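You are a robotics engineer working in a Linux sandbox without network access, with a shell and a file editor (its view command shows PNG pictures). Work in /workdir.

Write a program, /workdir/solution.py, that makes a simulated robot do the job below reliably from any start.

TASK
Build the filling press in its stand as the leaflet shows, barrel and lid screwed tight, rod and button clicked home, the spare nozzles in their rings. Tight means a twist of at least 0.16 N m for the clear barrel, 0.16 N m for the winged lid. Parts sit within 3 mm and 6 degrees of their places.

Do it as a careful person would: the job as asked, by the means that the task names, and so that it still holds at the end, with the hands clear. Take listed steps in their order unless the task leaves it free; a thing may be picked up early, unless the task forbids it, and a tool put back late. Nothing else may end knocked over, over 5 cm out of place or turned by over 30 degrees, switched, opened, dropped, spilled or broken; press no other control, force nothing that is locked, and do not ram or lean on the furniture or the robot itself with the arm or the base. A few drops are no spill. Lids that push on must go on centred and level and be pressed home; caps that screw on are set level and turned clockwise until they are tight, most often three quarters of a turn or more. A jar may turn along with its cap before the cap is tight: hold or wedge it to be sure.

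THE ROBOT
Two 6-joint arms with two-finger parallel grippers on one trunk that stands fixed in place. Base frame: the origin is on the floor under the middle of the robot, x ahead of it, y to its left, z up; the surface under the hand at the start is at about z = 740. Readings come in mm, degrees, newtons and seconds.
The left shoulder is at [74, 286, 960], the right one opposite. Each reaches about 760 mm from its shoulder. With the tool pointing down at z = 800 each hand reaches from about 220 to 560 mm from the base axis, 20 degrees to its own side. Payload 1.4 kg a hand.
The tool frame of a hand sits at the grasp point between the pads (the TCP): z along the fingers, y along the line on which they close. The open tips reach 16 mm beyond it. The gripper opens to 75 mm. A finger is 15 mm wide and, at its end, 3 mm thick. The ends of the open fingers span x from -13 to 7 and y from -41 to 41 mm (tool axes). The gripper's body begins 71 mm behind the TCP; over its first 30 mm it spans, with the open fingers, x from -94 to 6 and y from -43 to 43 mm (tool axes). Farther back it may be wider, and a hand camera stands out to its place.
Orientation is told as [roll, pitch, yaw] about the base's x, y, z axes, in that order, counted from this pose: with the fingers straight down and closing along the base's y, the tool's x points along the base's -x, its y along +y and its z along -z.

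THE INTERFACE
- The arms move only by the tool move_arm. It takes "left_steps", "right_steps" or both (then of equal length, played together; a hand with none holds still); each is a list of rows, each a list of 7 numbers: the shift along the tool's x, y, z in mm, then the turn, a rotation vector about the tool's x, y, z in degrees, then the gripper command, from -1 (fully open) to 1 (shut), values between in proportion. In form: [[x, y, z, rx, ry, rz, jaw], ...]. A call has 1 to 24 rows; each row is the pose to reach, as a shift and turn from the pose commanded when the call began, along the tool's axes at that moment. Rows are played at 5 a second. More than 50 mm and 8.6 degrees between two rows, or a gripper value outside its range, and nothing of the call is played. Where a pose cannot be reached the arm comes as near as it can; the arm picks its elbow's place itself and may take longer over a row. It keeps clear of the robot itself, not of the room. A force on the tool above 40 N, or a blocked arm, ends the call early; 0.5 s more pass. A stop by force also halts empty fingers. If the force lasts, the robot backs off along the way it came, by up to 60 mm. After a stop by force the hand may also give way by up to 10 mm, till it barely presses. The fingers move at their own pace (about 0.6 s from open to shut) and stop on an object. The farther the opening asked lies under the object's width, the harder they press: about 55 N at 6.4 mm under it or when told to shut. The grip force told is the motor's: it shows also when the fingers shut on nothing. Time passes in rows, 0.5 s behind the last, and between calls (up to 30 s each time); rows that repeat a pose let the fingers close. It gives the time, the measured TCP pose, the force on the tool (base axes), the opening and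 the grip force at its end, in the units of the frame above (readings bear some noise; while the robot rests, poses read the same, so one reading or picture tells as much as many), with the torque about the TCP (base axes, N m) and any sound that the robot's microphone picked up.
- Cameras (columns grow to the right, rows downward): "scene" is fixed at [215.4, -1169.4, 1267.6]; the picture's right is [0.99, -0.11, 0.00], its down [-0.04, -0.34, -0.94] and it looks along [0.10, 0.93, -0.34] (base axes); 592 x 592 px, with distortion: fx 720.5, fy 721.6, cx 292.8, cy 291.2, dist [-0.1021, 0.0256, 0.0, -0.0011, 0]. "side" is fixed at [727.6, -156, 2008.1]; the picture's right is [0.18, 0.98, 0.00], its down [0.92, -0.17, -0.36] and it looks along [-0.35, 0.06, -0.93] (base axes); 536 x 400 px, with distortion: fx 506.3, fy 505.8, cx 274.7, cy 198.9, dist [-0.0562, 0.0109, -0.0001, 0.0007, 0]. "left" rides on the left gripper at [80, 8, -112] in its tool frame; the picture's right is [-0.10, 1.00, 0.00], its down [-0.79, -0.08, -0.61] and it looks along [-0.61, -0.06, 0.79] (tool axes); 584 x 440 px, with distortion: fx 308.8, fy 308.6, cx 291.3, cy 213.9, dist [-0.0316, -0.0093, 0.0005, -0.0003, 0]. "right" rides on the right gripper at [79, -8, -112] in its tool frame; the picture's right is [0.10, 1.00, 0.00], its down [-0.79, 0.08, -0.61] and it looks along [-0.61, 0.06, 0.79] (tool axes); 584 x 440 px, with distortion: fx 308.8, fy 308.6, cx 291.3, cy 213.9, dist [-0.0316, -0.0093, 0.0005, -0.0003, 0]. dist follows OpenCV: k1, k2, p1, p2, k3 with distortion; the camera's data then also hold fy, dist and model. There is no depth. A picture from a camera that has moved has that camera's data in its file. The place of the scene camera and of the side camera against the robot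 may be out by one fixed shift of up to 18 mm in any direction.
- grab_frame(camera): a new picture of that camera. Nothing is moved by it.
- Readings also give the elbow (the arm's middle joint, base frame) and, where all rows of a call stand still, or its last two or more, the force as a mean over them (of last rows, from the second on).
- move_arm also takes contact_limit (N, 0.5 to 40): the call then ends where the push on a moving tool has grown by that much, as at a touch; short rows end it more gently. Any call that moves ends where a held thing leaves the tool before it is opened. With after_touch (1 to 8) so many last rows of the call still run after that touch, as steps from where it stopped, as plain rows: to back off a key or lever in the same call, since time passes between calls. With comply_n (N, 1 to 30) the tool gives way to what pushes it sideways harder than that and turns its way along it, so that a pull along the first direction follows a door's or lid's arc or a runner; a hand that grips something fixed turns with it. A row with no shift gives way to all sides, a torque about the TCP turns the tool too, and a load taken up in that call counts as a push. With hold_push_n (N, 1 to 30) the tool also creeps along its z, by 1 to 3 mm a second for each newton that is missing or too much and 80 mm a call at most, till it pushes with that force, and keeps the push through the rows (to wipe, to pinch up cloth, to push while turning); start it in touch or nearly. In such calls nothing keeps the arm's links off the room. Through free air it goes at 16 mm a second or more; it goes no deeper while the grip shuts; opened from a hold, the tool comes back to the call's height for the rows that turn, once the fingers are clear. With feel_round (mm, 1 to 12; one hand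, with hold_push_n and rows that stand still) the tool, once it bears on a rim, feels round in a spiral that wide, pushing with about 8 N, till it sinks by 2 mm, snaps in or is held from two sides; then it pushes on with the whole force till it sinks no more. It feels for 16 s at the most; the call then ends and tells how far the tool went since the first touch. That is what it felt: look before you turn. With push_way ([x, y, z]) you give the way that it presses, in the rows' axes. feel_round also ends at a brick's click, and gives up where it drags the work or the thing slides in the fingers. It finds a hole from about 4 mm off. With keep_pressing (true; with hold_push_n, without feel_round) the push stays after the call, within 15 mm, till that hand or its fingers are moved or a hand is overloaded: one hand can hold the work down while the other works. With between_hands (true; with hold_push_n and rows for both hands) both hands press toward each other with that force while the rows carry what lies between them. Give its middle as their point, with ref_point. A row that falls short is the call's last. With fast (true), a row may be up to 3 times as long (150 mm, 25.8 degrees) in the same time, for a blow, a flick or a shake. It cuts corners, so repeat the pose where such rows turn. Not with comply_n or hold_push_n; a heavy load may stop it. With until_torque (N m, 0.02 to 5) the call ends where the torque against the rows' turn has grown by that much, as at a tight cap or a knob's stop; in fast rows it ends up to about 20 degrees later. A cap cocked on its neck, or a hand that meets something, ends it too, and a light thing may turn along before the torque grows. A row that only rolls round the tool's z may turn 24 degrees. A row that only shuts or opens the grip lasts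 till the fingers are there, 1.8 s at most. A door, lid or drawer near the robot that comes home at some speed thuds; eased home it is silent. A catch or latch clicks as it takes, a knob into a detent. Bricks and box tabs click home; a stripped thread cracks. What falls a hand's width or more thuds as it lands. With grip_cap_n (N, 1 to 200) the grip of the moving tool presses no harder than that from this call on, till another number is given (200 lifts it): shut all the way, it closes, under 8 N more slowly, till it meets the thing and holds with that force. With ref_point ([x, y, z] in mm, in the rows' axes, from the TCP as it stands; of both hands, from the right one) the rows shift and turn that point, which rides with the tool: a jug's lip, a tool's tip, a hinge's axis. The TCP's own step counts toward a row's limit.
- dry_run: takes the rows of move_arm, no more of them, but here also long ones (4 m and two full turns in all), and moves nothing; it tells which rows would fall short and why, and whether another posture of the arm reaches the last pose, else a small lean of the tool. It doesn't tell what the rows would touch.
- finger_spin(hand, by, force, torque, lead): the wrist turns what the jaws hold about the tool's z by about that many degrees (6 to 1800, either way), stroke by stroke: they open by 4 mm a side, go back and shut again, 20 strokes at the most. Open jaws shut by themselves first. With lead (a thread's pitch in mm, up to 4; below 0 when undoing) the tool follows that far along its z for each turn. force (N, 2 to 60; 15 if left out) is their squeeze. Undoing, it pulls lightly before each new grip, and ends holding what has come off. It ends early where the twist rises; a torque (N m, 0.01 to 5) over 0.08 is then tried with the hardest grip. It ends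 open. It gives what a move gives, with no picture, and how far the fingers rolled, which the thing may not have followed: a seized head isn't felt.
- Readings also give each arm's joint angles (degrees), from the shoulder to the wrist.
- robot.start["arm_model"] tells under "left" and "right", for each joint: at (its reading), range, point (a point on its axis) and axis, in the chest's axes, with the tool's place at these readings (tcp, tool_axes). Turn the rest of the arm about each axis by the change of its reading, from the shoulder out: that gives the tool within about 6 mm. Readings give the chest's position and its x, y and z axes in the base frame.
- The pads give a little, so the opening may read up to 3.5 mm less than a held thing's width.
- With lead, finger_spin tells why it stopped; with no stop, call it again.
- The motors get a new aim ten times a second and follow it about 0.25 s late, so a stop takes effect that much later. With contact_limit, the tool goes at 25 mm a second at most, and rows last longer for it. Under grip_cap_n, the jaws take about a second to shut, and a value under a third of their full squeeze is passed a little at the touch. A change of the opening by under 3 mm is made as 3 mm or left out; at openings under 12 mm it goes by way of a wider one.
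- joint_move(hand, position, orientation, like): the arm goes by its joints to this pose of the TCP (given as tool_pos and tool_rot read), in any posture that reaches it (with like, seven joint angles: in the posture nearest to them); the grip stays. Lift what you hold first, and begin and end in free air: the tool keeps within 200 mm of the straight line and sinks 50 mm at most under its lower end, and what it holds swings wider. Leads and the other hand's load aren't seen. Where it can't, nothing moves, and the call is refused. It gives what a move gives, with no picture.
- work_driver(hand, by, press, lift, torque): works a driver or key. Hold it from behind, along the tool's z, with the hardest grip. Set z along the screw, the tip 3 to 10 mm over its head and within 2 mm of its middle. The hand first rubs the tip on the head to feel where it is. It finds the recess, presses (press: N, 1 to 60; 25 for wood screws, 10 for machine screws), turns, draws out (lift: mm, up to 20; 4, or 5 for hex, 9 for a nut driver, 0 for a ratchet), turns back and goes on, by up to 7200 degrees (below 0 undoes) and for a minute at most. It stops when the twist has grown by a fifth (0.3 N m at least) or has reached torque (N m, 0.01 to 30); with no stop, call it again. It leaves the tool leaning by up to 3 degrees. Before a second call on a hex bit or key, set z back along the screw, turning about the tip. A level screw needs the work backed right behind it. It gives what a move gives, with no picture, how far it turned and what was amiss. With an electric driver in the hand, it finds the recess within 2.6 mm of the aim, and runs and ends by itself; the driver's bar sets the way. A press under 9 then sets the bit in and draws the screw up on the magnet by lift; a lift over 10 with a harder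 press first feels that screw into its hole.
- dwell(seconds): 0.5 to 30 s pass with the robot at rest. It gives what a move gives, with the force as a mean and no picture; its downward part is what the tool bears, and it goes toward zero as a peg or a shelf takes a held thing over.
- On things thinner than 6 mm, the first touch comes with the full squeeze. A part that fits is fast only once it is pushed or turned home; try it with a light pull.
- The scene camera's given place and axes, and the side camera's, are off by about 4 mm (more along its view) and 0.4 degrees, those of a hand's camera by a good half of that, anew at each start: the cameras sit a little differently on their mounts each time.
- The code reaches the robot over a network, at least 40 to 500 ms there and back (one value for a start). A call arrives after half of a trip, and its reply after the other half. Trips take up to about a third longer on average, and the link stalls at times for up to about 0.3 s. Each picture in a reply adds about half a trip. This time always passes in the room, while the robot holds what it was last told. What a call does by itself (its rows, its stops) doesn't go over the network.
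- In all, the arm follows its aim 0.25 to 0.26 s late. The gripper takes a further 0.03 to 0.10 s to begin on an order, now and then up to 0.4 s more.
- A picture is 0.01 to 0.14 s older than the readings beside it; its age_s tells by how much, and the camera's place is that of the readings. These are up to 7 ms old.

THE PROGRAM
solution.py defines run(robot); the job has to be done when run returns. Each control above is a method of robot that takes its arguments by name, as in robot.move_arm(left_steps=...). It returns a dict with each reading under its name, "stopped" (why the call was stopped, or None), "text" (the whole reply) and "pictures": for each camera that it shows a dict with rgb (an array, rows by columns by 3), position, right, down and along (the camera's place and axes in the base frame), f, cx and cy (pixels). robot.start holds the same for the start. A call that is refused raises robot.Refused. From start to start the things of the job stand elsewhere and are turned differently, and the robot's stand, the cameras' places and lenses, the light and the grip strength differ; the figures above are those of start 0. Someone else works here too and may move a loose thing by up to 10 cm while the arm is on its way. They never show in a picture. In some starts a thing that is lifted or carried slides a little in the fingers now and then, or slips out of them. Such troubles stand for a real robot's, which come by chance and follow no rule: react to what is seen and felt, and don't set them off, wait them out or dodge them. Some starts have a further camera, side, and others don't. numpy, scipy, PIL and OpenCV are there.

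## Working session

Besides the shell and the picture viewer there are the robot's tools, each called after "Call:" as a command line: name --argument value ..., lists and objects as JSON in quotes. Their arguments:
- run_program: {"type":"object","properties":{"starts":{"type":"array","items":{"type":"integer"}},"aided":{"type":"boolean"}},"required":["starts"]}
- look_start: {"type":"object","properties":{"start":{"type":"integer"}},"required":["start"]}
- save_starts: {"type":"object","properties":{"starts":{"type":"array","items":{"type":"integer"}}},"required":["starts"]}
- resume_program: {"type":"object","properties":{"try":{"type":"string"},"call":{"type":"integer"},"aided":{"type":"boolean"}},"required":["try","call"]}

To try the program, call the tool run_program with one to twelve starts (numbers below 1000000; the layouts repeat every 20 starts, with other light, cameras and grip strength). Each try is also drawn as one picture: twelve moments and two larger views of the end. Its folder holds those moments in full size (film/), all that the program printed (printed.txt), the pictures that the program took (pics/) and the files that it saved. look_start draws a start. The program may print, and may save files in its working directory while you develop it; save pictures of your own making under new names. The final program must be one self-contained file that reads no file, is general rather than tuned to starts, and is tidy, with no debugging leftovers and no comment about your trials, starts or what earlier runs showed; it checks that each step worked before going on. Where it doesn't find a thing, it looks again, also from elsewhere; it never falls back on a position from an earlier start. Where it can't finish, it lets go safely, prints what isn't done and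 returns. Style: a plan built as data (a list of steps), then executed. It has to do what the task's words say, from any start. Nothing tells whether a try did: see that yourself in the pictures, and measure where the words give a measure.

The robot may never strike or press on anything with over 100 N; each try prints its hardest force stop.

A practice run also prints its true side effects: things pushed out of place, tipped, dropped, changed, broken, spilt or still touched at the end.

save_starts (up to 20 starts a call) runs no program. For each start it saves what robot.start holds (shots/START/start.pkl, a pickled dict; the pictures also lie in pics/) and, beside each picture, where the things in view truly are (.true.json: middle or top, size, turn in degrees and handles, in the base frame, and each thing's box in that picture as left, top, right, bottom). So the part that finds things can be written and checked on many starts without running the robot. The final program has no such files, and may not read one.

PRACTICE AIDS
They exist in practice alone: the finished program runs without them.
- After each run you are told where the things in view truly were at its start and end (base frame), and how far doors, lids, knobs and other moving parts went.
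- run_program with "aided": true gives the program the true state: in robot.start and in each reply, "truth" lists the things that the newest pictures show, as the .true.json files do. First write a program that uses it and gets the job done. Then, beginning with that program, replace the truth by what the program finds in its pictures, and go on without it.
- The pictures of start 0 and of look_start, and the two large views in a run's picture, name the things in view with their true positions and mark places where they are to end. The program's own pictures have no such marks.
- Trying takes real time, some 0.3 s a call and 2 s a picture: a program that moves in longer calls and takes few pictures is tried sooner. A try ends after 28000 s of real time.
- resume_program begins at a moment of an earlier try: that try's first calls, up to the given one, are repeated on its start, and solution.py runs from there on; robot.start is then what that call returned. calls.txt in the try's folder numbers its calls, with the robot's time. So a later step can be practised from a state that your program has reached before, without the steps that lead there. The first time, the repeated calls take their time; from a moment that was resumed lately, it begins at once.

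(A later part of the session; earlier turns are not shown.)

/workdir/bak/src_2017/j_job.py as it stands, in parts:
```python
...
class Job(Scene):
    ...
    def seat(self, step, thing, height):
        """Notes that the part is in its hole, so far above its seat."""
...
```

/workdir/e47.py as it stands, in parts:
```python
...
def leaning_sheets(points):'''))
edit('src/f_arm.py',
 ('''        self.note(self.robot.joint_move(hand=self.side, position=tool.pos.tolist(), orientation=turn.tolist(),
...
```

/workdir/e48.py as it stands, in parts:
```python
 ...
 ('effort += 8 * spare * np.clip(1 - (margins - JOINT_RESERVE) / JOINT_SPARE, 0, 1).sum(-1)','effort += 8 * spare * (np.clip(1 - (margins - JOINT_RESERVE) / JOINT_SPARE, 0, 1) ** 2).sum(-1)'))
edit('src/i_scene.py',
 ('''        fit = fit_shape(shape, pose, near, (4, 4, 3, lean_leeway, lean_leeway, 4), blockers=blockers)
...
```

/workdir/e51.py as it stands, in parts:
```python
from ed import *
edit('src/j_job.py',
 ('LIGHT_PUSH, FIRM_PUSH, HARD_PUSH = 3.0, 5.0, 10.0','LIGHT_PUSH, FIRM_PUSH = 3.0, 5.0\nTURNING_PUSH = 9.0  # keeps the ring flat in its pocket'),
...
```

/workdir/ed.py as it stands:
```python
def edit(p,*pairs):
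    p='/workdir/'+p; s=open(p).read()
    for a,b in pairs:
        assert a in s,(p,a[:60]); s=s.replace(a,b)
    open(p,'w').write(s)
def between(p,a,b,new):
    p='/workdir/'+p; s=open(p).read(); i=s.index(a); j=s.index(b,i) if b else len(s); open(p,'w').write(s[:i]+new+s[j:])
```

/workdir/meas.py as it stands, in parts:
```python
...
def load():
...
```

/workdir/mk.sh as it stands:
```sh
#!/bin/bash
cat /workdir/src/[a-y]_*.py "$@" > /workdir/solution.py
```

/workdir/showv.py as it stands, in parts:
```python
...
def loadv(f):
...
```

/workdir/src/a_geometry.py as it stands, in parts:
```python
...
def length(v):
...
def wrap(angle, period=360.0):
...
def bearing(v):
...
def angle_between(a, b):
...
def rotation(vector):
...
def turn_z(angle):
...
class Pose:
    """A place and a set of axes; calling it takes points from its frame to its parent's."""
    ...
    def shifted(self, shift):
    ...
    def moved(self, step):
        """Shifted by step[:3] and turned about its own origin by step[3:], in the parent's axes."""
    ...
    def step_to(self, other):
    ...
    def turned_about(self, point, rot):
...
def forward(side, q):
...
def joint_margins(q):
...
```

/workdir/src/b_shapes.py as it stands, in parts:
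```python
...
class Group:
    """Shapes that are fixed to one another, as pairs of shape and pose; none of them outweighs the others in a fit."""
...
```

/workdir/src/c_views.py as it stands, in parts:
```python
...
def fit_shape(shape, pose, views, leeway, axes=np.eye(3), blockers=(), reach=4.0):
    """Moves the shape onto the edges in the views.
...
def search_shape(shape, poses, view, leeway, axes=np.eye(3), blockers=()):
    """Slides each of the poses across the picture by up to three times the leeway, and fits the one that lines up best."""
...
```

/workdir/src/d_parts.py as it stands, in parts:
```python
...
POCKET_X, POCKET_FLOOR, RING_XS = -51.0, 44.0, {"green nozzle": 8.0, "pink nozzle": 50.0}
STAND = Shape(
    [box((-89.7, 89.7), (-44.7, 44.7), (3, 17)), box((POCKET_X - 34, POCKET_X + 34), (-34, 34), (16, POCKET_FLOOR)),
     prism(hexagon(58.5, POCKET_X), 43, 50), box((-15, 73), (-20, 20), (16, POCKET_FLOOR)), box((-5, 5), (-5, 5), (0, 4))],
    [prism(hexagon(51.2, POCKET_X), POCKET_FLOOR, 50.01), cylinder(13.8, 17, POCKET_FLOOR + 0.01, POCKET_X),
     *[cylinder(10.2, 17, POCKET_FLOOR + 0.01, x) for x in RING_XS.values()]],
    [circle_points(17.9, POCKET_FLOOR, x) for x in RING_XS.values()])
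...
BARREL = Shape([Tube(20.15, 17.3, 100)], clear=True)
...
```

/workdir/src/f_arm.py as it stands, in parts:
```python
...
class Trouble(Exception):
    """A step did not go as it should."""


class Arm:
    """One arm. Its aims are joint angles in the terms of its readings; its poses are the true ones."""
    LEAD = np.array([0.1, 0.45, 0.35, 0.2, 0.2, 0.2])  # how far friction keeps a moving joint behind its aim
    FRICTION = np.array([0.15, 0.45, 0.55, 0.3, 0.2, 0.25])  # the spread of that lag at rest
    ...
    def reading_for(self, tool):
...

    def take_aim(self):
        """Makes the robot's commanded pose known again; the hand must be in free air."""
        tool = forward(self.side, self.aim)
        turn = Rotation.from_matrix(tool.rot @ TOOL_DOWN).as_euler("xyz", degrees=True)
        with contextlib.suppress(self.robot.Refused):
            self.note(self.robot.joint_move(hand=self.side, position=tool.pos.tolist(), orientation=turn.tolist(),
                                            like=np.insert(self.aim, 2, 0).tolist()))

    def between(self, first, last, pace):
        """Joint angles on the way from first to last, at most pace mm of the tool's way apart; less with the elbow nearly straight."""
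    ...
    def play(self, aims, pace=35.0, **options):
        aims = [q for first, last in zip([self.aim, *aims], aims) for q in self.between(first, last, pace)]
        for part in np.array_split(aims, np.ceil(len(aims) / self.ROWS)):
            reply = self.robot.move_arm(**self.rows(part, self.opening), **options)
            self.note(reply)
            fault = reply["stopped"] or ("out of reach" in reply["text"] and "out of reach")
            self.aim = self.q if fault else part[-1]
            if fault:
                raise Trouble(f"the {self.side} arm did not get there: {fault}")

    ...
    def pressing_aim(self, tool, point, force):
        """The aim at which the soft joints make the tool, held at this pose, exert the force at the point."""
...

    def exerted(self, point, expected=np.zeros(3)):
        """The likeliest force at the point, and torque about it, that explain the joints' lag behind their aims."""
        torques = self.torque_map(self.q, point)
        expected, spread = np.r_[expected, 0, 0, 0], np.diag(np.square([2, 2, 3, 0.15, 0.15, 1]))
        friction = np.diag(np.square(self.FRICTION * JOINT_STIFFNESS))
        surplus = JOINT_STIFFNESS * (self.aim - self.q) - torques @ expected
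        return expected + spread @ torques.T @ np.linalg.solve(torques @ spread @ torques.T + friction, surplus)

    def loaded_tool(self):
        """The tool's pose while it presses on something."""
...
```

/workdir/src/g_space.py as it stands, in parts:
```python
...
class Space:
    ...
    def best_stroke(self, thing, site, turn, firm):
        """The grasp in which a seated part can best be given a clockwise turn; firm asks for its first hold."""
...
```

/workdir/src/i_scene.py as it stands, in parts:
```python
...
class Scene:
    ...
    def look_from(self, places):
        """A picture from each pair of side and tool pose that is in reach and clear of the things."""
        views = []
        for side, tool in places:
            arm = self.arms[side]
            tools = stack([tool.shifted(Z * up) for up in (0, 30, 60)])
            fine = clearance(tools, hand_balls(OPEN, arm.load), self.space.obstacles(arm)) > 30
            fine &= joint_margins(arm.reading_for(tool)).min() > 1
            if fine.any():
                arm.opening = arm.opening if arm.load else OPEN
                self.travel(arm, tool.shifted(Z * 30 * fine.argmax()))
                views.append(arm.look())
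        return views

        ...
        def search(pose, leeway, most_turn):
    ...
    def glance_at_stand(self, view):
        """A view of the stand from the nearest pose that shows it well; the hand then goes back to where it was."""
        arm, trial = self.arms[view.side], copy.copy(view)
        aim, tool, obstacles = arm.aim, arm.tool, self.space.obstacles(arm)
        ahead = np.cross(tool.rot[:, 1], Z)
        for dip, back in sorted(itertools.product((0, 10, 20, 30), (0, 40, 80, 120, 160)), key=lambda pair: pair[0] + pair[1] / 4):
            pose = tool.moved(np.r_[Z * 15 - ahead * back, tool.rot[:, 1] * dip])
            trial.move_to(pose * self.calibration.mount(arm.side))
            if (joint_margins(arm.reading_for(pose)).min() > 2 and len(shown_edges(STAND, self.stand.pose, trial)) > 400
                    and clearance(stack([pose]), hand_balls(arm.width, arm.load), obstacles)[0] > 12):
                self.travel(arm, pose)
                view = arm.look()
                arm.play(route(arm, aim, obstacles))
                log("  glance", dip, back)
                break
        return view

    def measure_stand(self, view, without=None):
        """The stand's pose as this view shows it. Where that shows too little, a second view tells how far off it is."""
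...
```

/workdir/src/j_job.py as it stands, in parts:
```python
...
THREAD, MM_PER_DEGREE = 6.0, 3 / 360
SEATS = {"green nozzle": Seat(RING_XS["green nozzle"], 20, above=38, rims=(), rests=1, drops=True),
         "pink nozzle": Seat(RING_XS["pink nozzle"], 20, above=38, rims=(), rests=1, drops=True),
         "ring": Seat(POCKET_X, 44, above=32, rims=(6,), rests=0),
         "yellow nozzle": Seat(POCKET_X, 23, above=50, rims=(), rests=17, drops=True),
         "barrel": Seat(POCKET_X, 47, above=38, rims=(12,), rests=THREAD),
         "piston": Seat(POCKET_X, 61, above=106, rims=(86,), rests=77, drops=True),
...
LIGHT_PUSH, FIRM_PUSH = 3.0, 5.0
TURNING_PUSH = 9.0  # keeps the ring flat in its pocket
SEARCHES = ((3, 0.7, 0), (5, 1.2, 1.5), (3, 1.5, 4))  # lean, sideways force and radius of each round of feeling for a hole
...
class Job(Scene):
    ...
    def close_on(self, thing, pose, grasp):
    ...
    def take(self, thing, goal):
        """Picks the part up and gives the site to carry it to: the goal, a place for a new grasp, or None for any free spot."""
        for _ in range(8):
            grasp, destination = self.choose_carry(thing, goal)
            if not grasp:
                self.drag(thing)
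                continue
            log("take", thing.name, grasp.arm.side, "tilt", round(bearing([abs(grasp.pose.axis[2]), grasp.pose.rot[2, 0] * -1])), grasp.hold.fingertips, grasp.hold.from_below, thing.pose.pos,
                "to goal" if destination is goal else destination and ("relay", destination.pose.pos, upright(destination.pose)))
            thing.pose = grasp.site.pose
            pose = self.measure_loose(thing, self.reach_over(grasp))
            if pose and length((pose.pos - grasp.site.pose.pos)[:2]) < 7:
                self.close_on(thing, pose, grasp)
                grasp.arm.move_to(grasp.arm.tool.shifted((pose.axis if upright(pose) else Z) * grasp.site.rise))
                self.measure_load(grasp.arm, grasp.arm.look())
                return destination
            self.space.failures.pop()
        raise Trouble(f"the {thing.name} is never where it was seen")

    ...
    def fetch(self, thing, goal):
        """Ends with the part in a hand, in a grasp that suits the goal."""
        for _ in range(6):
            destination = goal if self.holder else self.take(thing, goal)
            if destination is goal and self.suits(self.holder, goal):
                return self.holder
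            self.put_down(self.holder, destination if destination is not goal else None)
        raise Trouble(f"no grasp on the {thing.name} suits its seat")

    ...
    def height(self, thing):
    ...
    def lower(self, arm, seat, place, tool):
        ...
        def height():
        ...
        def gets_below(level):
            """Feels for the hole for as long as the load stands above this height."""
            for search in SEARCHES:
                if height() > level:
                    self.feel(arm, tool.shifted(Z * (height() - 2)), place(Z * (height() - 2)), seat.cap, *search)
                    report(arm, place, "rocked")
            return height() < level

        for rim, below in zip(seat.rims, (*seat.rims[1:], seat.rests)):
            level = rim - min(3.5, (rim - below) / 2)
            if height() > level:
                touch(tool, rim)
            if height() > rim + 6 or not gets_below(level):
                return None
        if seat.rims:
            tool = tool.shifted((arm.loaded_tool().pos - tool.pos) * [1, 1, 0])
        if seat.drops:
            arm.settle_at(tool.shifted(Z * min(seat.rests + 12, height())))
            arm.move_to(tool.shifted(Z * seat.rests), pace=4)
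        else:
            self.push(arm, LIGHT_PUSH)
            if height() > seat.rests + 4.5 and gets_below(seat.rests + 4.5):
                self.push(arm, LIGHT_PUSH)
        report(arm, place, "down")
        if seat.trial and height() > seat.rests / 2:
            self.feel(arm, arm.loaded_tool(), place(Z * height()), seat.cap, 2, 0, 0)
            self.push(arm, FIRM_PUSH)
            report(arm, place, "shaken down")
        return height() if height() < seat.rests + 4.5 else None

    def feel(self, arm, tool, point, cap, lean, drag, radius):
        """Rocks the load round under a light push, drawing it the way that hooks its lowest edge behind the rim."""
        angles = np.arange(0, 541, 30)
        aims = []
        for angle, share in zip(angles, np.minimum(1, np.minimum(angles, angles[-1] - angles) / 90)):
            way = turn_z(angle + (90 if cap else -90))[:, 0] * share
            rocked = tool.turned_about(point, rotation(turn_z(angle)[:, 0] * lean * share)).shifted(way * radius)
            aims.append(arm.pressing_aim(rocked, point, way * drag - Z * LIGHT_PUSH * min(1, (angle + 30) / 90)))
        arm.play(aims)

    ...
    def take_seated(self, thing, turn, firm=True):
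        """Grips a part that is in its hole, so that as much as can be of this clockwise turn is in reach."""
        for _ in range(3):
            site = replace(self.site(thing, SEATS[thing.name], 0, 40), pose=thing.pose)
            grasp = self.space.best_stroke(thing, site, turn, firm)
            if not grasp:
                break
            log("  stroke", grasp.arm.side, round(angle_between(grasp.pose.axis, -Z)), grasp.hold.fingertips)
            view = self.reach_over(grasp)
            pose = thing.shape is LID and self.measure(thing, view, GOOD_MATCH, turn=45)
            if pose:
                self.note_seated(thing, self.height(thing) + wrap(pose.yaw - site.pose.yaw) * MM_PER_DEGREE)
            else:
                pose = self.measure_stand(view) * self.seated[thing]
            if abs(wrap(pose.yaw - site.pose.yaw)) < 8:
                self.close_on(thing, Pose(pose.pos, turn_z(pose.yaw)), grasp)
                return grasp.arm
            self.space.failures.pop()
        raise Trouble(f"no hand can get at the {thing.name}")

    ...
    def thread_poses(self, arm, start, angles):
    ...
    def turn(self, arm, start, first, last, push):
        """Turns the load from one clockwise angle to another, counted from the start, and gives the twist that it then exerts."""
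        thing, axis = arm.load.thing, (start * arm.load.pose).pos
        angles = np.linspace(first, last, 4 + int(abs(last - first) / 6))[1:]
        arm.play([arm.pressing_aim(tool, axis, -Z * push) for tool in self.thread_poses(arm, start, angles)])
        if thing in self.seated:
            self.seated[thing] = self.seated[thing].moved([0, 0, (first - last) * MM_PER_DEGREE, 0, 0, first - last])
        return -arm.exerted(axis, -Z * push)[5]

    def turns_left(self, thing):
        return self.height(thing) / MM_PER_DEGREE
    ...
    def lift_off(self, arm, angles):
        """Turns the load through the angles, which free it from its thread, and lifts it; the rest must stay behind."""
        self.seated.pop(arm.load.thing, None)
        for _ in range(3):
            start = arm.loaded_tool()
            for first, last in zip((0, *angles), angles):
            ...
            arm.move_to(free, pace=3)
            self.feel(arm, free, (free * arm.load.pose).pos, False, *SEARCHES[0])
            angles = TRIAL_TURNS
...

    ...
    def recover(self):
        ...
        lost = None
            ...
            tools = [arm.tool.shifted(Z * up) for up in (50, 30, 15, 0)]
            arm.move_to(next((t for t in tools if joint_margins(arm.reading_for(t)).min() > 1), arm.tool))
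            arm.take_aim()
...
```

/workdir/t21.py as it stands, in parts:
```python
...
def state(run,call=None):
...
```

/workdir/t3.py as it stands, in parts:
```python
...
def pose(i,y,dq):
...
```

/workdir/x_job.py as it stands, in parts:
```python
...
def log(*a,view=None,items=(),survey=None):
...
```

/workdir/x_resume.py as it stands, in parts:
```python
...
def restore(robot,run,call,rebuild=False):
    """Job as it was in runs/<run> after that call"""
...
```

```bash
cd /workdir && cat src/c_views.py
```

```text
# ---------------------------------------------------------------- pictures and fitting shapes to them

class View:
    """A hand camera's picture with the readings beside it; blockers are the shapes known to stand in its way."""

    def __init__(self, picture, side, q, camera, blockers):
        self.side, self.q, self.camera, self.blockers = side, q, camera, blockers
        self.jitter = np.zeros(6)  # what the joints were off in this picture alone
        self.rgb = np.ascontiguousarray(picture["rgb"])
        self.size = np.array(self.rgb.shape[1::-1])
        self.focal = np.array([picture["f"], picture.get("fy", picture["f"])], float)
        self.middle = np.array([picture["cx"], picture["cy"]], float)
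        self.lens = np.array(picture.get("dist", np.zeros(5)), float)
        self.tone = cv2.GaussianBlur(self.rgb.astype(np.float32), (0, 0), 0.7)
        gx, gy = (cv2.Sobel(self.tone, cv2.CV_32F, *d, scale=1 / 8) for d in ((1, 0), (0, 1)))
        xx, yy, xy = (gx * gx).sum(2), (gy * gy).sum(2), (gx * gy).sum(2)
        light = cv2.GaussianBlur(self.tone.mean(2), (0, 0), 4) + 60
        self.grain = light * max(float(np.percentile(np.sqrt(xx + yy) / light, 35)), 0.003)
        self.lines = cv2.GaussianBlur(np.dstack([xx - yy, 2 * xy]) / (xx + yy + (4 * self.grain) ** 2)[..., None], (0, 0), 0.8)

    def move_to(self, camera):
        """Takes a better estimate of where the camera was."""
        self.blockers = [(shape, camera * self.camera.inverse * pose) for shape, pose in self.blockers]
        self.camera = camera

    def forget_picture(self):
        self.rgb = self.tone = self.grain = self.lines = None

    def uncovered(self):
        """A mask of the pixels that the hand does not cover."""
        mask = np.ones(self.rgb.shape[:2], np.uint8)
        for shape, pose in self.blockers:
            for solid in shape.solids:
                cv2.fillConvexPoly(mask, cv2.convexHull(self.project(pose(solid.corners)).astype(np.int32)), 0)
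        mask[int(self.size[1] * 0.7):] = 0
        return cv2.erode(mask, np.ones((13, 13)))

    def project(self, points):
        """Pixels of points in the base frame; those behind the camera land far outside the picture."""
        p = self.camera.inverse(points)
        depth = np.maximum(p[..., 2], 1e-3)
        x, y = p[..., 0] / depth, p[..., 1] / depth
        k1, k2, p1, p2, k3 = self.lens
        r2 = np.minimum(x * x + y * y, 2.0)
        gain = 1 + r2 * (k1 + r2 * (k2 + r2 * k3))
        xc, yc = np.clip(x, -2, 2), np.clip(y, -2, 2)
        bent = np.stack([x * gain + 2 * p1 * xc * yc + p2 * (r2 + 2 * xc * xc),
                         y * gain + 2 * p2 * xc * yc + p1 * (r2 + 2 * yc * yc)], -1)
        return np.clip(bent * self.focal + self.middle, -1e4, 1e4)

    def straightened(self, pixels):
        """Pixels as the slopes of their rays in the camera's frame."""
        matrix = np.array([[self.focal[0], 0, self.middle[0]], [0, self.focal[1], self.middle[1]], [0, 0, 1]])
        return cv2.undistortPoints(np.array(pixels, float).reshape(-1, 1, 2), matrix, self.lens).reshape(-1, 2)

    def rays(self, pixels):
        slopes = self.straightened(pixels)
        return unit(np.c_[slopes, np.ones(len(slopes))]) @ self.camera.rot.T

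    def shows(self, pixels, border=2):
        return ((pixels >= border) & (pixels <= self.size - 1 - border)).all(-1)

    def sample(self, image, pixels):
        """Values of the image at an array of pixels (rows by columns by 2)."""
        return cv2.remap(image, pixels.astype(np.float32), None, cv2.INTER_LINEAR, borderMode=cv2.BORDER_REPLICATE)

    def trace(self, edges, pose):
        """Where edges lie in the picture, and their normals there."""
        pixels = self.project(pose(edges[:, :3]))
        along = unit(self.project(pose(edges[:, :3] + 0.2 * edges[:, 3:])) - pixels)
        return pixels, along[:, ::-1] * [1, -1]

    def contrast(self, pixels, normals, offsets):
        """How sharply the colour changes along each normal at each offset, in units of the grain."""
        points = pixels[:, None] + normals[:, None] * offsets[None, :, None]
        across, along = 0.75 * normals[:, None], normals[:, None, ::-1] * [1, -1]
        change = sum(self.sample(self.tone, points + across + k * along) -
                     self.sample(self.tone, points - across + k * along) for k in (-1.2, 0, 1.2))
        return np.linalg.norm(change, axis=2) / (4.5 * self.sample(self.grain, pixels[:, None]))

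    def nearest_edges(self, pixels, normals, reach):
        """The offset of the likeliest edge along each normal, and a weight that is 0 where there is none."""
        offsets = np.arange(-np.ceil(reach) - 1, np.ceil(reach) + 1.01, 0.5)
        strength = self.contrast(pixels, normals, offsets)
        left, mid, right = strength[:, :-2], strength[:, 1:-1], strength[:, 2:]
        merit = np.where((mid >= left) & (mid > right) & (mid > 1.8), mid / (mid + 6), 0)
        best = (merit * np.exp(-(offsets[1:-1] / reach) ** 2)).argmax(1)
        rows = np.arange(len(best))
        a, b, c = left[rows, best], mid[rows, best], right[rows, best]
        offset = offsets[1:-1][best] + 0.25 * np.clip((c - a) / np.maximum(2 * b - a - c, 1e-6), -1, 1)
        return offset, np.minimum(merit[rows, best] * 2, 1)


@dataclass
class Fit:
    pose: Pose
    match: float = 0.0       # share of the visible edges that were found in the pictures
    count: int = 0           # number of visible edge points
    information: np.ndarray = None  # inverse covariance of the pose, from the pictures alone


def shown_edges(shape, pose, view, blockers=()):
    edges = shape.visible_edges(pose, view.camera.pos, [*(b for b in view.blockers if b[0] is not shape), *blockers])
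    return edges[view.shows(view.project(pose(edges[:, :3])), 3)]


def shift_scores(shape, pose, view, shifts, blockers=(), most=200):
    """For each shift of the shape, how well its edges line up with those of the picture (up to 1)."""
    edges = shown_edges(shape, pose, view, blockers)
    if len(edges) < 8:
        return np.zeros(len(shifts))
    edges = edges[np.linspace(0, len(edges) - 1, min(most, len(edges))).astype(int)]
    nx, ny = view.trace(edges, pose)[1].T
    lines = view.sample(view.lines, view.project(pose(edges[:, :3]) + shifts[:, None]))
    return (lines[..., 0] * (nx * nx - ny * ny) + lines[..., 1] * 2 * nx * ny).mean(1)


def grid(radius, step):
    """Points of a level square grid within the radius."""
    steps = np.arange(-np.floor(radius / step), np.floor(radius / step) + 1) * step
    points = np.stack(np.meshgrid(steps, steps, [0]), -1).reshape(-1, 3)
    return points[np.linalg.norm(points, axis=1) <= radius + step / 2]


def fit_shape(shape, pose, views, leeway, axes=np.eye(3), blockers=(), reach=4.0):
    """Moves the shape onto the edges in the views.

    leeway tells how far it may lie from the pose along and about the given axes.
    """
    prior, frame = pose, block_diag(axes, axes)
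    stiffness = frame @ np.diag(1 / np.square(leeway)) @ frame.T
    fit, shown = Fit(pose), []
    for k, radius in enumerate(np.r_[np.geomspace(reach, 1.5, 5), 1.5, 1.5]):
        if k in (0, 3):
            shown = [(view, shown_edges(shape, pose, view, blockers)) for view in views]
            shown = [(view, edges) for view, edges in shown if len(edges) >= 8]
        if not shown:
            return Fit(pose)
        normal, slope, found = stiffness.copy(), stiffness @ pose.step_to(prior), []
        for view, edges in shown:
            pixels, normals = view.trace(edges, pose)
            offset, weight = view.nearest_edges(pixels, normals, radius)
            found.append((weight > 0) & (abs(offset) < 1.0))
            points = pose(edges[:, :3])
            pull = np.stack([((view.project(points + 0.1 * axis) - pixels) * normals).sum(1) * 10 for axis in (X, Y, Z)], 1)
            rows = np.c_[pull, np.radians(np.cross(points - pose.pos, pull))]
            weight = weight / (1 + (offset / (0.4 * radius)) ** 2) / max(1.0, len(edges) / 200)
            normal += rows.T @ (rows * weight[:, None])
            slope += rows.T @ (offset * weight)
        pose = pose.moved(np.linalg.solve(normal, slope))
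        found = np.concatenate(found)
        fit = Fit(pose, float(found.mean()), len(found), normal - stiffness)
    return fit


def search_shape(shape, poses, view, leeway, axes=np.eye(3), blockers=()):
    """Slides each of the poses across the picture by up to three times the leeway, and fits the one that lines up best."""
    spread = axes @ np.diag(np.square(leeway[:3])) @ axes.T
    edges = shown_edges(shape, poses[len(poses) // 2], view, blockers)
    sight = poses[len(poses) // 2](edges[:, :3].mean(0) if len(edges) else shape.centre) - view.camera.pos
    across = np.linalg.svd(sight[None])[2][1:]
    slides = grid(3 * max(leeway[:3]), 1.2 * length(sight) / view.focal[0])[:, :2]
    shifts = slides @ np.linalg.solve(across @ spread @ across.T, across @ spread)
    unlikely = (shifts @ np.linalg.inv(spread) * shifts).sum(1) / 9
    shifts, unlikely = shifts[unlikely <= 1], unlikely[unlikely <= 1]
    best, score = poses[0], -np.inf
    for pose in poses:
        scores = shift_scores(shape, pose, view, shifts, blockers) - 0.06 * unlikely
        if scores.max() > score:
            best, score = pose.shifted(shifts[scores.argmax()]), scores.max()
    return fit_shape(shape, best, [view], leeway, axes, blockers, reach=2.5)
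```

```bash
cd /workdir && cat > t51.py <<'EOF'
from t21 import *
import re
# offset between commanded and reached pose at the end of first 45 degrees of each lid/barrel stroke
for run in sys.argv[1:]:
    L=open(f'runs/{run}/log.txt').read().split('\n')
    for i,l in enumerate(L):
        m=re.match(r'(\d+)   turned (\d+)',l); b=re.match(r'(\d+)    >> stopped in row (\d+).*blocked',l)
        if not (m or b): continue
        c=int((m or b).group(1)); j=state(run,c); arm=j.holder
        if b: 
            pass
        q=arm.aim
        # aim is the pressing aim (turned) or q (blocked; not yet updated -> previous aim)
        tool=arm.tool
        if b:
            tool=j.thread_poses(arm,tool,[45])[0]
            q0=arm.reading_for(tool); q=arm.pressing_aim(tool,(tool*arm.load.pose).pos,-Z*9)
        else:
            q0=q.copy()
            for _ in range(8):
                t=j.calibration.tool(arm.side,q0); q0=q0+q-arm.pressing_aim(t,(t*arm.load.pose).pos,-Z*9)
        st=forward(arm.side,q0).step_to(forward(arm.side,q))
        if b or length(st[:3])>55: print(run,c,'BLOCKED' if b else 'ok',round(length(st[:3])),round(length(st[3:]),1),(q-q0).round(1),q0.round())
EOF
python3 t51.py 052_start64 052_start35 052_start25 2>&1 | sort -k4 -n | tail -40
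```

```text
052_start25 1009 ok 71 12.1 [ 0.   3.8  2.3  5.7  2.8 -0. ] [ 21.  46.  66.  29.  57. -33.]
052_start25 391 ok 71 11.8 [ 0.   3.8  2.2  5.7  1.  -0. ] [ 25.  47.  67.  28.  75. -15.]
052_start35 1113 ok 71 11.9 [ 0.   3.9  2.3  4.9 -4.4  0. ] [ 41.  60.  44.  44. 134.  46.]
052_start35 686 ok 71 11.7 [-0.   3.9  2.4  5.  -3.4  0. ] [ 38.  60.  44.  44. 125.  41.]
052_start35 703 ok 71 11.8 [ 0.   3.9  2.4  5.1 -3.2 -0. ] [ 38.  59.  46.  42. 124.  40.]
052_start35 793 ok 71 11.7 [ 0.   3.9  2.3  5.  -3.4  0. ] [ 38.  60.  45.  43. 125.  41.]
052_start35 817 ok 71 11.8 [ 0.   3.9  2.4  5.1 -3.3  0. ] [ 38.  59.  46.  42. 125.  40.]
052_start35 1033 ok 72 12.2 [ 0.   3.9  2.4  5.6 -2.9 -0. ] [ 38.  56.  49.  40. 121.  35.]
052_start35 1066 ok 72 12.3 [ 0.   3.9  2.4  5.3 -4.2 -0. ] [ 41.  56.  51.  38. 133.  43.]
052_start35 667 ok 72 12.2 [ 0.   3.9  2.4  5.1 -4.2 -0.1] [ 40.  59.  48.  40. 133.  46.]
052_start35 721 ok 72 11.9 [ 0.   3.9  2.4  5.2 -3.2 -0. ] [ 38.  58.  48.  41. 124.  39.]
052_start35 985 ok 72 12.1 [-0.   3.9  2.4  5.4 -3.1 -0. ] [ 38.  57.  45.  43. 123.  37.]
052_start25 978 ok 73 12.3 [-0.   3.9  2.4  5.5 -3.7  0. ] [ 41.  59.  46.  40. 130.  43.]
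052_start35 847 ok 77 12.9 [ 0.   3.9  2.5  6.2 -2.5 -0. ] [ 37.  53.  60.  29. 117.  28.]
052_start35 1145 ok 82 13.9 [0.  3.9 2.6 7.1 2.9 0. ] [ 25.  48.  68.  19.  59. -31.]
052_start64 763 BLOCKED 82 13.2 [ 0.   4.2  2.4  5.8  4.5 -0. ] [ 10.  66.  36.  33.  40. -41.]
052_start64 782 ok 82 13.3 [0.  4.2 2.4 5.9 4.4 0. ] [ 10.  64.  40.  31.  41. -41.]
052_start64 827 ok 82 13.3 [-0.   4.2  2.4  5.9  4.4 -0. ] [ 10.  64.  40.  31.  41. -40.]
052_start35 1013 BLOCKED 83 14.4 [ 0.   3.9  2.6  7.5 -3.6 -0. ] [ 41.  47.  74.   9. 133.  30.]
052_start64 424 ok 83 13.1 [0.  4.2 2.4 6.  3.6 0. ] [ 13.  65.  39.  33.  52. -39.]
052_start64 441 ok 83 13.2 [-0.   4.2  2.4  6.1  3.5 -0. ] [ 13.  64.  40.  32.  51. -37.]
052_start64 866 ok 83 13.4 [-0.   4.2  2.4  6.   4.3  0. ] [ 10.  63.  42.  29.  42. -40.]
052_start35 420 ok 84 14.1 [0.  3.9 2.5 7.7 0.2 0. ] [28. 45. 76. 15. 85.  2.]
052_start64 333 ok 84 13.3 [0.  4.3 2.4 6.2 3.5 0. ] [ 13.  64.  41.  32.  52. -37.]
052_start64 352 ok 84 13.4 [0.  4.3 2.5 6.3 3.4 0. ] [ 13.  63.  43.  30.  53. -36.]
052_start64 457 ok 84 13.3 [-0.   4.2  2.4  6.1  3.4  0. ] [ 13.  63.  42.  31.  52. -37.]
052_start64 483 ok 84 13.3 [-0.   4.2  2.5  6.2  3.3 -0. ] [ 13.  62.  44.  29.  53. -36.]
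052_start64 795 BLOCKED 84 13.7 [ 0.   4.2  2.5  6.4  4.1 -0. ] [ 10.  61.  43.  28.  42. -37.]
052_start64 814 ok 84 13.7 [0.  4.2 2.5 6.4 4.1 0. ] [ 10.  61.  47.  25.  43. -38.]
052_start64 879 ok 84 13.6 [-0.   4.2  2.5  6.3  4.1  0. ] [ 11.  61.  44.  28.  43. -38.]
052_start64 315 ok 85 13.5 [-0.   4.3  2.5  6.5  2.1 -0. ] [ 16.  62.  41.  32.  67. -24.]
052_start64 368 ok 85 13.5 [-0.   4.3  2.5  6.4  3.3  0. ] [ 13.  62.  45.  29.  53. -35.]
052_start64 385 ok 85 13.5 [0.  4.2 2.5 6.4 3.3 0. ] [ 13.  62.  46.  28.  54. -35.]
052_start64 403 ok 86 13.6 [-0.   4.3  2.5  6.5  3.2  0. ] [ 13.  61.  46.  27.  55. -34.]
052_start64 746 ok 86 14.1 [ 0.   4.2  2.5  6.9  3.7 -0. ] [ 11.  57.  50.  22.  46. -33.]
052_start64 840 ok 86 14.1 [-0.   4.2  2.5  6.8  3.7 -0. ] [ 11.  58.  50.  21.  46. -34.]
052_start64 733 ok 88 14.0 [-0.   4.3  2.6  7.1  1.4  0. ] [ 17.  59.  43.  31.  73. -17.]
052_start64 515 ok 101 16.0 [0.  4.3 2.7 9.  0.  0. ] [20. 49. 72.  2. 89. -0.]
052_start64 908 ok 107 17.2 [ 0.   4.3  2.8 10.  -0.7  0. ] [ 23.  45.  80. -10. 101.   7.]
052_start64 893 ok 108 17.3 [-0.   4.3  2.8 10.2  0.5  0. ] [ 19.  45.  81. -10.  83.  -4.]
```

```bash
cd /workdir && cat > t52.py <<'EOF'
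from t21 import *
import re
for run in sys.argv[1:]:
    L=open(f'runs/{run}/log.txt').read().split('\n')
    calls={int(l.split()[0]):float(l.split()[1]) for l in open(f'runs/{run}/calls.txt') if l.strip() and l.split()[0].isdigit()}
    for i,l in enumerate(L[:-1]):
        m=re.match(r'(\d+)   grip',l); n=re.match(r'(\d+)   turned (\d+)',L[i+1]); b='blocked' in L[i+1]
        if not (m and (n or b)): continue
        c=int(m.group(1)); c2=int(L[i+1].split()[0]); j=state(run,c2); arm=j.holder
        S=pickle.load(open(f'runs/{run}/st{c}.pkl','rb')); arm.aim=arm.q=S['arms'][arm.side][0]
        start=arm.tool; axis=(start*arm.load.pose).pos
        angles=np.linspace(0,45,11)[1:]
        aims=[arm.pressing_aim(t,axis,-Z*9) for t in j.thread_poses(arm,start,angles)]
        rows=[q for a,bb in zip([arm.aim,*aims],aims) for q in arm.between(a,bb,35)]
        real=[arm.reading_for(t) for t in j.thread_poses(arm,start,np.r_[0,angles])]
        off=[length(forward(arm.side,r).pos-forward(arm.side,a).pos) for r,a in zip(real[1:],aims)]
        if max(off)>72: print(run,c,'BLOCKED' if b else 'ok     ',len(rows),'dt %.1f'%(calls[c+1]-calls[c]),np.round(off[::3]),'tcp moved %.1f'%length(forward(arm.side,real[0]).pos-forward(arm.side,real[-1]).pos),arm.load.thing.name,arm.load.hold.fingertips)
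EOF
python3 t52.py 052_start64 052_start35 052_start25 2>&1
```

```text
052_start64 331 ok      12 dt 3.1 [ 93.  99. 101.  99.] tcp moved 9.2 barrel 70
052_start64 350 ok      12 dt 3.1 [ 92.  98. 101.  99.] tcp moved 9.0 barrel 70
052_start64 366 ok      12 dt 3.1 [ 92.  98. 101.  99.] tcp moved 9.2 barrel 70
052_start64 383 ok      12 dt 3.1 [ 92.  98. 101.  99.] tcp moved 8.7 barrel 70
052_start64 401 ok      12 dt 3.1 [ 92.  98. 101. 100.] tcp moved 9.6 barrel 70
052_start64 422 ok      12 dt 3.1 [ 91.  97. 100. 100.] tcp moved 9.1 barrel 70
052_start64 439 ok      12 dt 3.2 [ 93.  99. 101.  98.] tcp moved 7.8 barrel 70
052_start64 455 ok      12 dt 3.2 [ 92.  98. 100.  98.] tcp moved 7.5 barrel 70
052_start64 472 ok      12 dt 2.1 [ 92.  98. 100.  99.] tcp moved 7.5 barrel 70
052_start64 501 ok      12 dt 1.9 [ 93.  99. 101. 100.] tcp moved 10.2 barrel 70
052_start64 744 ok      12 dt 3.1 [ 91. 100. 106. 107.] tcp moved 8.3 lid 16.5
052_start64 762 BLOCKED 12 dt 3.6 [ 94. 102. 108. 108.] tcp moved 9.2 lid 3.5
052_start64 780 ok      12 dt 3.3 [ 93. 102. 107. 108.] tcp moved 9.0 lid 3.5
052_start64 794 BLOCKED 12 dt 3.6 [ 92. 101. 107. 108.] tcp moved 9.2 lid 16.5
052_start64 812 ok      12 dt 3.1 [ 95. 104. 108. 108.] tcp moved 9.5 lid 3.5
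052_start64 825 ok      13 dt 3.3 [107. 108. 105.  97.] tcp moved 8.6 lid 3.5
052_start64 838 ok      12 dt 3.1 [ 92. 101. 107. 108.] tcp moved 8.7 lid 16.5
052_start64 864 ok      12 dt 3.1 [ 93. 102. 107. 108.] tcp moved 9.6 lid 3.5
052_start64 877 ok      12 dt 3.3 [ 91. 100. 107. 108.] tcp moved 9.0 lid 16.5
052_start64 892 ok      12 dt 3.1 [ 95. 103. 108. 108.] tcp moved 9.4 lid 3.5
052_start64 907 ok      13 dt 2.1 [107. 108. 105.  97.] tcp moved 8.9 lid 3.5
052_start35 257 ok      12 dt 2.9 [77. 81. 83. 82.] tcp moved 6.3 barrel 70
052_start35 277 ok      12 dt 3.0 [78. 82. 83. 81.] tcp moved 6.6 barrel 70
052_start35 294 ok      12 dt 3.0 [78. 82. 83. 81.] tcp moved 6.4 barrel 70
052_start35 311 ok      12 dt 3.0 [73. 78. 82. 83.] tcp moved 5.7 barrel 70
052_start35 329 ok      12 dt 3.0 [72. 79. 82. 83.] tcp moved 7.5 barrel 70
052_start35 347 ok      12 dt 3.1 [72. 78. 82. 83.] tcp moved 6.4 barrel 70
052_start35 364 ok      12 dt 3.1 [72. 78. 83. 84.] tcp moved 8.0 barrel 70
052_start35 382 ok      12 dt 2.6 [73. 79. 82. 83.] tcp moved 6.3 barrel 70
052_start35 409 ok      12 dt 1.8 [80. 83. 83. 81.] tcp moved 6.8 barrel 70
052_start35 684 ok      12 dt 2.9 [76. 82. 85. 85.] tcp moved 5.0 barrel 70
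052_start35 701 ok      12 dt 3.1 [80. 84. 85. 84.] tcp moved 4.2 barrel 70
052_start35 719 ok      12 dt 3.0 [80. 85. 86. 84.] tcp moved 5.8 barrel 70
052_start35 739 ok      12 dt 3.0 [80. 85. 86. 85.] tcp moved 6.2 barrel 70
052_start35 755 ok      12 dt 2.9 [75. 81. 85. 86.] tcp moved 4.9 barrel 70
052_start35 773 ok      12 dt 3.0 [81. 85. 86. 83.] tcp moved 5.1 barrel 70
052_start35 791 ok      12 dt 2.9 [80. 84. 85. 83.] tcp moved 4.0 barrel 70
052_start35 810 ok      12 dt 3.0 [81. 85. 86. 84.] tcp moved 5.0 barrel 70
052_start35 832 ok      12 dt 1.7 [81. 85. 86. 85.] tcp moved 6.3 barrel 70
052_start35 983 ok      12 dt 3.0 [78. 83. 85. 84.] tcp moved 5.1 lid 3.5
052_start35 998 ok      12 dt 3.3 [75. 80. 82. 80.] tcp moved 5.1 lid 3.5
052_start35 1012 BLOCKED 12 dt 3.5 [ 80.  90.  98. 102.] tcp moved 7.9 lid 3.5
052_start35 1031 ok      12 dt 2.9 [77. 82. 85. 84.] tcp moved 4.9 lid 3.5
052_start35 1046 ok      12 dt 3.1 [75. 80. 82. 81.] tcp moved 5.8 lid 3.5
052_start35 1063 ok      12 dt 2.9 [78. 86. 91. 94.] tcp moved 7.0 lid 3.5
052_start35 1081 BLOCKED 12 dt 3.6 [79. 86. 90. 91.] tcp moved 7.5 lid 3.5
052_start35 1097 ok      12 dt 3.0 [90. 90. 86. 79.] tcp moved 6.4 lid 3.5
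052_start35 1111 ok      12 dt 2.9 [82. 89. 93. 93.] tcp moved 5.9 lid 3.5
052_start35 1126 ok      12 dt 3.0 [79. 86. 90. 89.] tcp moved 6.3 lid 3.5
052_start35 1143 ok      12 dt 1.8 [80. 88. 93. 94.] tcp moved 5.9 lid 3.5
052_start25 262 ok      12 dt 3.2 [69. 72. 73. 71.] tcp moved 6.7 barrel 70
052_start25 275 ok      12 dt 3.0 [69. 71. 72. 71.] tcp moved 5.9 barrel 70
052_start25 305 ok      12 dt 3.1 [68. 71. 72. 71.] tcp moved 5.9 barrel 70
052_start25 330 ok      12 dt 3.0 [69. 72. 72. 71.] tcp moved 6.4 barrel 70
052_start25 344 ok      12 dt 3.1 [70. 72. 73. 71.] tcp moved 6.9 barrel 70
052_start25 356 ok      11 dt 2.8 [66. 70. 72. 72.] tcp moved 6.7 barrel 70
052_start25 376 ok      11 dt 1.6 [66. 70. 72. 72.] tcp moved 6.5 barrel 70
052_start25 889 ok      12 dt 3.0 [71. 76. 80. 80.] tcp moved 7.1 lid 16.5
052_start25 904 ok      12 dt 3.0 [67. 74. 79. 81.] tcp moved 8.4 lid 3.5
052_start25 919 ok      12 dt 3.0 [72. 77. 80. 81.] tcp moved 6.9 lid 16.5
052_start25 933 ok      12 dt 3.0 [69. 75. 80. 82.] tcp moved 8.7 lid 3.5
052_start25 946 ok      12 dt 3.0 [72. 77. 80. 80.] tcp moved 7.0 lid 16.5
052_start25 959 ok      12 dt 3.0 [69. 75. 80. 81.] tcp moved 7.9 lid 3.5
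052_start25 975 ok      12 dt 3.2 [82. 89. 93. 93.] tcp moved 4.9 lid 3.5
052_start25 990 ok      12 dt 1.9 [71. 77. 80. 81.] tcp moved 8.1 lid 3.5
```

```bash
cd /workdir && sed -n 844,852p runs/052_start64/calls.txt; cat > x_e1.py <<'EOF'
def run(robot):
    j=restore(robot,'052_start64',847)
    lid=j.things['lid']; arm=j.arms['left']
    log('q',arm.q,arm.aim,arm.tool.pos,arm.reply.get('left_ft_force'))
    pl=Arm.play
    def play(self,aims,pace=35.0,**o):
        try: pl(self,aims,pace,**o)
        finally: log('   play',len(aims),'from',np.round(aims[0],1),'to',np.round(aims[-1],1),'q',self.q.round(1),self.tool.pos,self.reply['left_ft_force'])
    Arm.play=play
    S=pickle.load(open('/workdir/runs/052_start64/st843.pkl','rb'))
    old=Pose(*S['poses']['lid']); new=lid.pose
    V=pickle.load(open('/workdir/runs/052_start64/v847_measure_lid.pkl','rb')); pose=Pose(*V[7][0][1:])
    lid.pose=old
    site = replace(j.site(lid, SEATS['lid'], 0, 40), pose=old)
    grasp=j.space.best_stroke(lid,site,291+45,False)
    log(grasp.hold,grasp.tool.pos,bearing(grasp.pose.rot[:,1]),old.yaw,pose.yaw)
    arm.opening=grasp.opening
    try: j.close_on(lid,Pose(pose.pos,turn_z(pose.yaw)),grasp)
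    except Trouble as t: log(t)
    for c in ('left','scene'): robot.grab_frame(camera=c)
EOF
./mk.sh x_job.py x_resume.py x_e1.py
```

```text
844 1398.6 s move_arm
845 1399.5 s joint_move
846 1400.7 s dwell
847 1400.9 s grab_frame
848 1403.0 s move_arm
849 1404.5 s move_arm
850 1405.9 s move_arm
851 1407.0 s move_arm
852 1408.1 s move_arm
```

Call:
resume_program --try "052_start64" --call 847 --aided true

```text
start 64: the program ran to its end; ended at 1407 s after 5 calls; force stops 1, the hardest at 40 N; side effects: fp lid is still touched; picture: runs/053_start64/film.png
truly, at the start (base frame, mm): press stand middle [667.0, 38.0, 765.0], turned -95.0 degrees; nozzle ring middle [768.0, -90.0, 747.0], turned 1.0 degrees; pink nozzle middle [521.0, 156.0, 759.0], turned -27.0 degrees; yellow nozzle middle [387.0, 374.0, 759.0], turned 121.0 degrees; green nozzle middle [401.0, -45.0, 759.0], turned -145.0 degrees; piston middle [583.0, 167.0, 751.0], turned -17.0 degrees; clear barrel middle [552.0, -180.0, 760.0], turned 178.0 degrees; plunger rod middle [406.0, 92.0, 798.0], turned -103.0 degrees; winged lid middle [545.0, 68.0, 751.0], turned 1.0 degrees; thumb button middle [429.0, -120.0, 752.0], turned -150.0 degrees; drying block middle [421.0, 156.0, 756.0], turned -103.0 degrees; green felt pen middle [497.0, 464.0, 758.0], turned -90.0 degrees; pen rest middle [497.0, 459.0, 749.0], turned -90.0 degrees; crank handle middle [397.0, 510.0, 756.0], turned -90.0 degrees
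truly, at the end (base frame, mm): press stand middle [667.0, 38.0, 765.0], turned -95.0 degrees; nozzle ring middle [671.0, 79.0, 792.0], turned 25.0 degrees; pink nozzle middle [662.0, -23.0, 779.0], turned -47.0 degrees; yellow nozzle middle [671.0, 79.0, 782.0], turned 38.0 degrees; green nozzle middle [665.0, 20.0, 779.0], turned -122.0 degrees; piston middle [670.0, 79.0, 813.0], turned -32.0 degrees; clear barrel middle [671.0, 79.0, 837.0], turned 103.0 degrees; plunger rod middle [670.0, 79.0, 867.0], turned -84.0 degrees; winged lid middle [670.0, 79.0, 890.0], turned -175.0 degrees; thumb button middle [429.0, -120.0, 752.0], turned -150.0 degrees; leaflet middle [838.0, 184.0, 873.0], turned -88.0 degrees; drying block middle [420.0, 157.0, 756.0], turned -103.0 degrees; purple pen holder middle [640.0, 465.0, 782.0], turned -90.0 degrees; thumb nut middle [572.0, 470.0, 747.0], turned -90.0 degrees; green felt pen middle [497.0, 464.0, 758.0], turned -90.0 degrees; pen rest middle [497.0, 459.0, 749.0], turned -90.0 degrees
```

```bash
cd /workdir && cat runs/053_start64/log.txt; ls runs/053_start64/pics
```

```text
847 q [ 30.41  58.12  41.79  31.24 136.15  37.56] [ 30.52  58.64  41.33  31.56 136.32  37.64] [644.28  80.87 938.34] [-3.7, 2.1, 0.3]
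847 Hold(width=48.8, fingertips=3.5, spins=(30, 210), effort=0.0, from_below=False, rise=0.0, play=20.0, loose=False) [644.01  80.09 895.49] -59.99999999999999 176.51674367604608 -176.8410584775069
848    play 5 from [ 30.8  62.8  35.   36.  138.4  40.9] to [ 31.3  75.5  12.6  50.1 141.3  46.3] q [ 31.3  67.9  25.8  41.3 141.1  45.7] [649.49  76.67 923.96] [-10.7, 7.6, -0.4]
849    play 3 from [ 31.2  75.2  12.6  49.5 141.1  46.2] to [ 31.2  75.5  12.6  50.1 141.1  46.3] q [ 31.2  70.6  24.6  44.8 140.9  46.3] [641.33  81.5  897.65] [-8.7, 5.1, -4.4]
850    >> stopped in row 4 (left hand): the force on the tool passed its limit at 40 N (the readings are from after the stop); the commanded pose is now the measured one
850    play 4 from [ 31.2  73.6  17.8  47.9 141.2  46. ] to [ 31.2  75.5  12.6  50.1 141.3  45.9] q [ 31.2  71.4  24.8  44.9 140.5  46.2] [639.4   81.53 886.42] [11.2, -8.0, -1.2]
850 the left arm did not get there: stopped in row 4 (left hand): the force on the tool passed its limit at 40 N (the readings are from after the stop); the commanded pose is now the measured one
906_left.json
906_left.png
910_left.json
910_left.png
911_scene.json
911_scene.png
```

```bash
cd /workdir && cat > e52.py <<'EOF'
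from ed import *
edit('src/f_arm.py',
 ('''    """A step did not go as it should."""
''','''    """A step did not go as it should."""


class Blocked(Trouble):
    """The arm stayed far behind its aim."""
'''),
 ('''                raise Trouble(f"the {self.side} arm did not get there: {fault}")''','''                raise (Blocked if "blocked" in fault else Trouble)(f"the {self.side} arm did not get there: {fault}")'''),
 ('''    def exerted(self''','''    def drift(self, tool, point):
        """How far the tool strays sideways for each newton of a downward push that meets nothing."""
        return length((self.calibration.tool(self.side, self.pressing_aim(tool, point, -Z)).pos - tool.pos)[:2])

    def exerted(self'''),
 ('''    def take_aim(self):''','''    def reaches(self, tool):
        return joint_margins(self.reading_for(tool)).min() > 1

    def take_aim(self):'''))
edit('src/i_scene.py',
 ('fine &= joint_margins(arm.reading_for(tool)).min() > 1','fine &= arm.reaches(tool)'),
 ('if (joint_margins(arm.reading_for(pose)).min() > 2 and len(','if (arm.reaches(pose) and len('))
edit('src/j_job.py',
 ('TURNING_PUSH = 9.0  # keeps the ring flat in its pocket','TURNING_PUSH = 8.0  # keeps the ring flat in its pocket\nMOST_DRIFT = 6.0    # how far a part that sinks deep into the barrel may draw it aside'),
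 ('next((t for t in tools if joint_margins(arm.reading_for(t)).min() > 1), arm.tool)','next(filter(arm.reaches, tools), arm.tool)'),
 ('''            if pose and length((pose.pos - grasp.site.pose.pos)[:2]) < 7:
''','''            if not pose or length((pose.pos - grasp.site.pose.pos)[:2]) > 7:
                self.space.failures.pop()
            elif grasp.arm.reaches(pose * grasp.pose):
'''),
 ('''                return destination
            self.space.failures.pop()
''','''                return destination
'''),
 ('''        for _ in range(3):
            site = replace(self.site(thing, SEATS[thing.name], 0, 40), pose=thing.pose)''','''        for _ in range(6):
            site = replace(self.site(thing, SEATS[thing.name], 0, 40), pose=thing.pose)'''),
 ('''            if abs(wrap(pose.yaw - site.pose.yaw)) < 8:
                self.close_on(thing, Pose(pose.pos, turn_z(pose.yaw)), grasp)
                return grasp.arm
            self.space.failures.pop()
''','''            pose = Pose(pose.pos, turn_z(pose.yaw))
            if abs(wrap(pose.yaw - site.pose.yaw)) > 8:
                self.space.failures.pop()
            elif grasp.arm.reaches(pose * grasp.pose):
                self.close_on(thing, pose, grasp)
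                return grasp.arm
'''),
 ('''        arm.play([arm.pressing_aim(tool, axis, -Z * push) for tool in self.thread_poses(arm, start, angles)])
        if thing in self.seated:
            self.seated[thing] = self.seated[thing].moved([0, 0, (first - last) * MM_PER_DEGREE, 0, 0, first - last])
''','''        if thing in self.seated:
            self.seated[thing] = self.seated[thing].moved([0, 0, (first - last) * MM_PER_DEGREE, 0, 0, first - last])
        with contextlib.suppress(Blocked):  # the push alone can count as a block
            arm.play([arm.pressing_aim(tool, axis, -Z * push) for tool in self.thread_poses(arm, start, angles)])
'''),
 ('''    def feel(self, arm, tool, point, cap, lean, drag, radius):''','''    def feel(self, arm, tool, point, seat, lean, drag, radius):'''),
 ('''        aims = []
        for angle, share in zip(angles''','''        push = np.clip(MOST_DRIFT / arm.drift(tool, point), LIGHT_PUSH / 2, LIGHT_PUSH) if seat.drops else LIGHT_PUSH
        aims = []
        for angle, share in zip(angles'''),
 ('(90 if cap else -90)','(90 if seat.cap else -90)'),
 ('way * drag - Z * LIGHT_PUSH * min(1','way * drag - Z * push * min(1'),
 ('place(Z * (height() - 2)), seat.cap, *search)','place(Z * (height() - 2)), seat, *search)'),
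 ('place(Z * height()), seat.cap, 2, 0, 0)','place(Z * height()), seat, 2, 0, 0)'),
 ('(free * arm.load.pose).pos, False, *SEARCHES[0])','(free * arm.load.pose).pos, SEATS["ring"], *SEARCHES[0])'),
 ('tool = tool.shifted((arm.loaded_tool().pos - tool.pos) * [1, 1, 0])','tool = tool.shifted(np.clip(arm.loaded_tool().pos - tool.pos, -2, 2) * [1, 1, 0])'),
)
EOF
python3 e52.py; cat > t53.py <<'EOF'
from showv import *
import re,time
def leaning(v,items):
    stand=items[0][1]
    press=[(s,stand.inverse*p) for s,p in items[1:] if abs((stand.inverse*p).pos[0]-POCKET_X)<1]
    rest=Group([(STAND,Pose())]+[(s,stand.inverse*p) for s,p in items[1:] if abs((stand.inverse*p).pos[0]-POCKET_X)>1])
    if not any(s is BARREL for s,p in press): return
    whole=fit_shape(Group([(s,stand.inverse*p) for s,p in items]),stand,[v],(3,3,1.8,.2,.2,3),reach=2.5)
    if whole.match>0.8 and not ALL: return
    press=Group(press)
    fs=search_shape(rest,[stand],v,(3,3,1.8,.2,.2,3),blockers=[(press,stand)] if 0 else []); stand=fs.pose
    foot=stand([POCKET_X,0,POCKET_FLOOR])
    up=search_shape(press,[stand],v,(.7,.7,.7,.5,.5,.5),blockers=[(STAND,stand)])
    ps=[stand.turned_about(foot,rotation(turn_z(a)[:,0]*8.5)).shifted(Z*4+np.cross(Z,turn_z(a)[:,0])*2) for a in range(0,360,15)]
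    ln=search_shape(press,ps,v,(1.2,1.2,1,.7,.7,.5),blockers=[(STAND,stand)])
    return whole.match,fs.match,up.match,up.count,ln.match,ln.count,angle_between(ln.pose.axis,Z),bearing(ln.pose.axis)
ALL=False
if __name__=='__main__':
  for d in sys.argv[1:]:
    for f in sorted(glob.glob(f'runs/{d}/v*measure_stand.pkl'),key=lambda f:int(re.search(r'/v(\d+)',f).group(1))):
        v,items,T=loadv(f); t0=time.time(); r=leaning(v,items)
        if r and (T['ring']['tilt']>4 or r[4]>r[2]-0.05): print(d,os.path.basename(f)[:5],'TILT' if T['ring']['tilt']>4 else '    ',np.round(r,2),'%.1fs'%(time.time()-t0), bearing(np.array(T['barrel']['centre'])-T['ring']['centre']).round())
EOF
python3 t53.py 049_start25 044_start4 044_start44 052_start25 052_start64 052_start35 052_start26 052_start30
```

```text
Traceback (most recent call last):
  File "/workdir/t53.py", line 22, in <module>
    if r and (T['ring']['tilt']>4 or r[4]>r[2]-0.05): print(d,os.path.basename(f)[:5],'TILT' if T['ring']['tilt']>4 else '    ',np.round(r,2),'%.1fs'%(time.time()-t0), bearing(np.array(T['barrel']['centre'])-T['ring']['centre']).round())
                                                                                                                                                                        ^^^^^^^^^^^^^^^^^^^^^^^^^^^^^^^^^^^^^^^^^^^^^^^^^^^^^^^^^^^^^^^^^^
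AttributeError: 'float' object has no attribute 'round'
```

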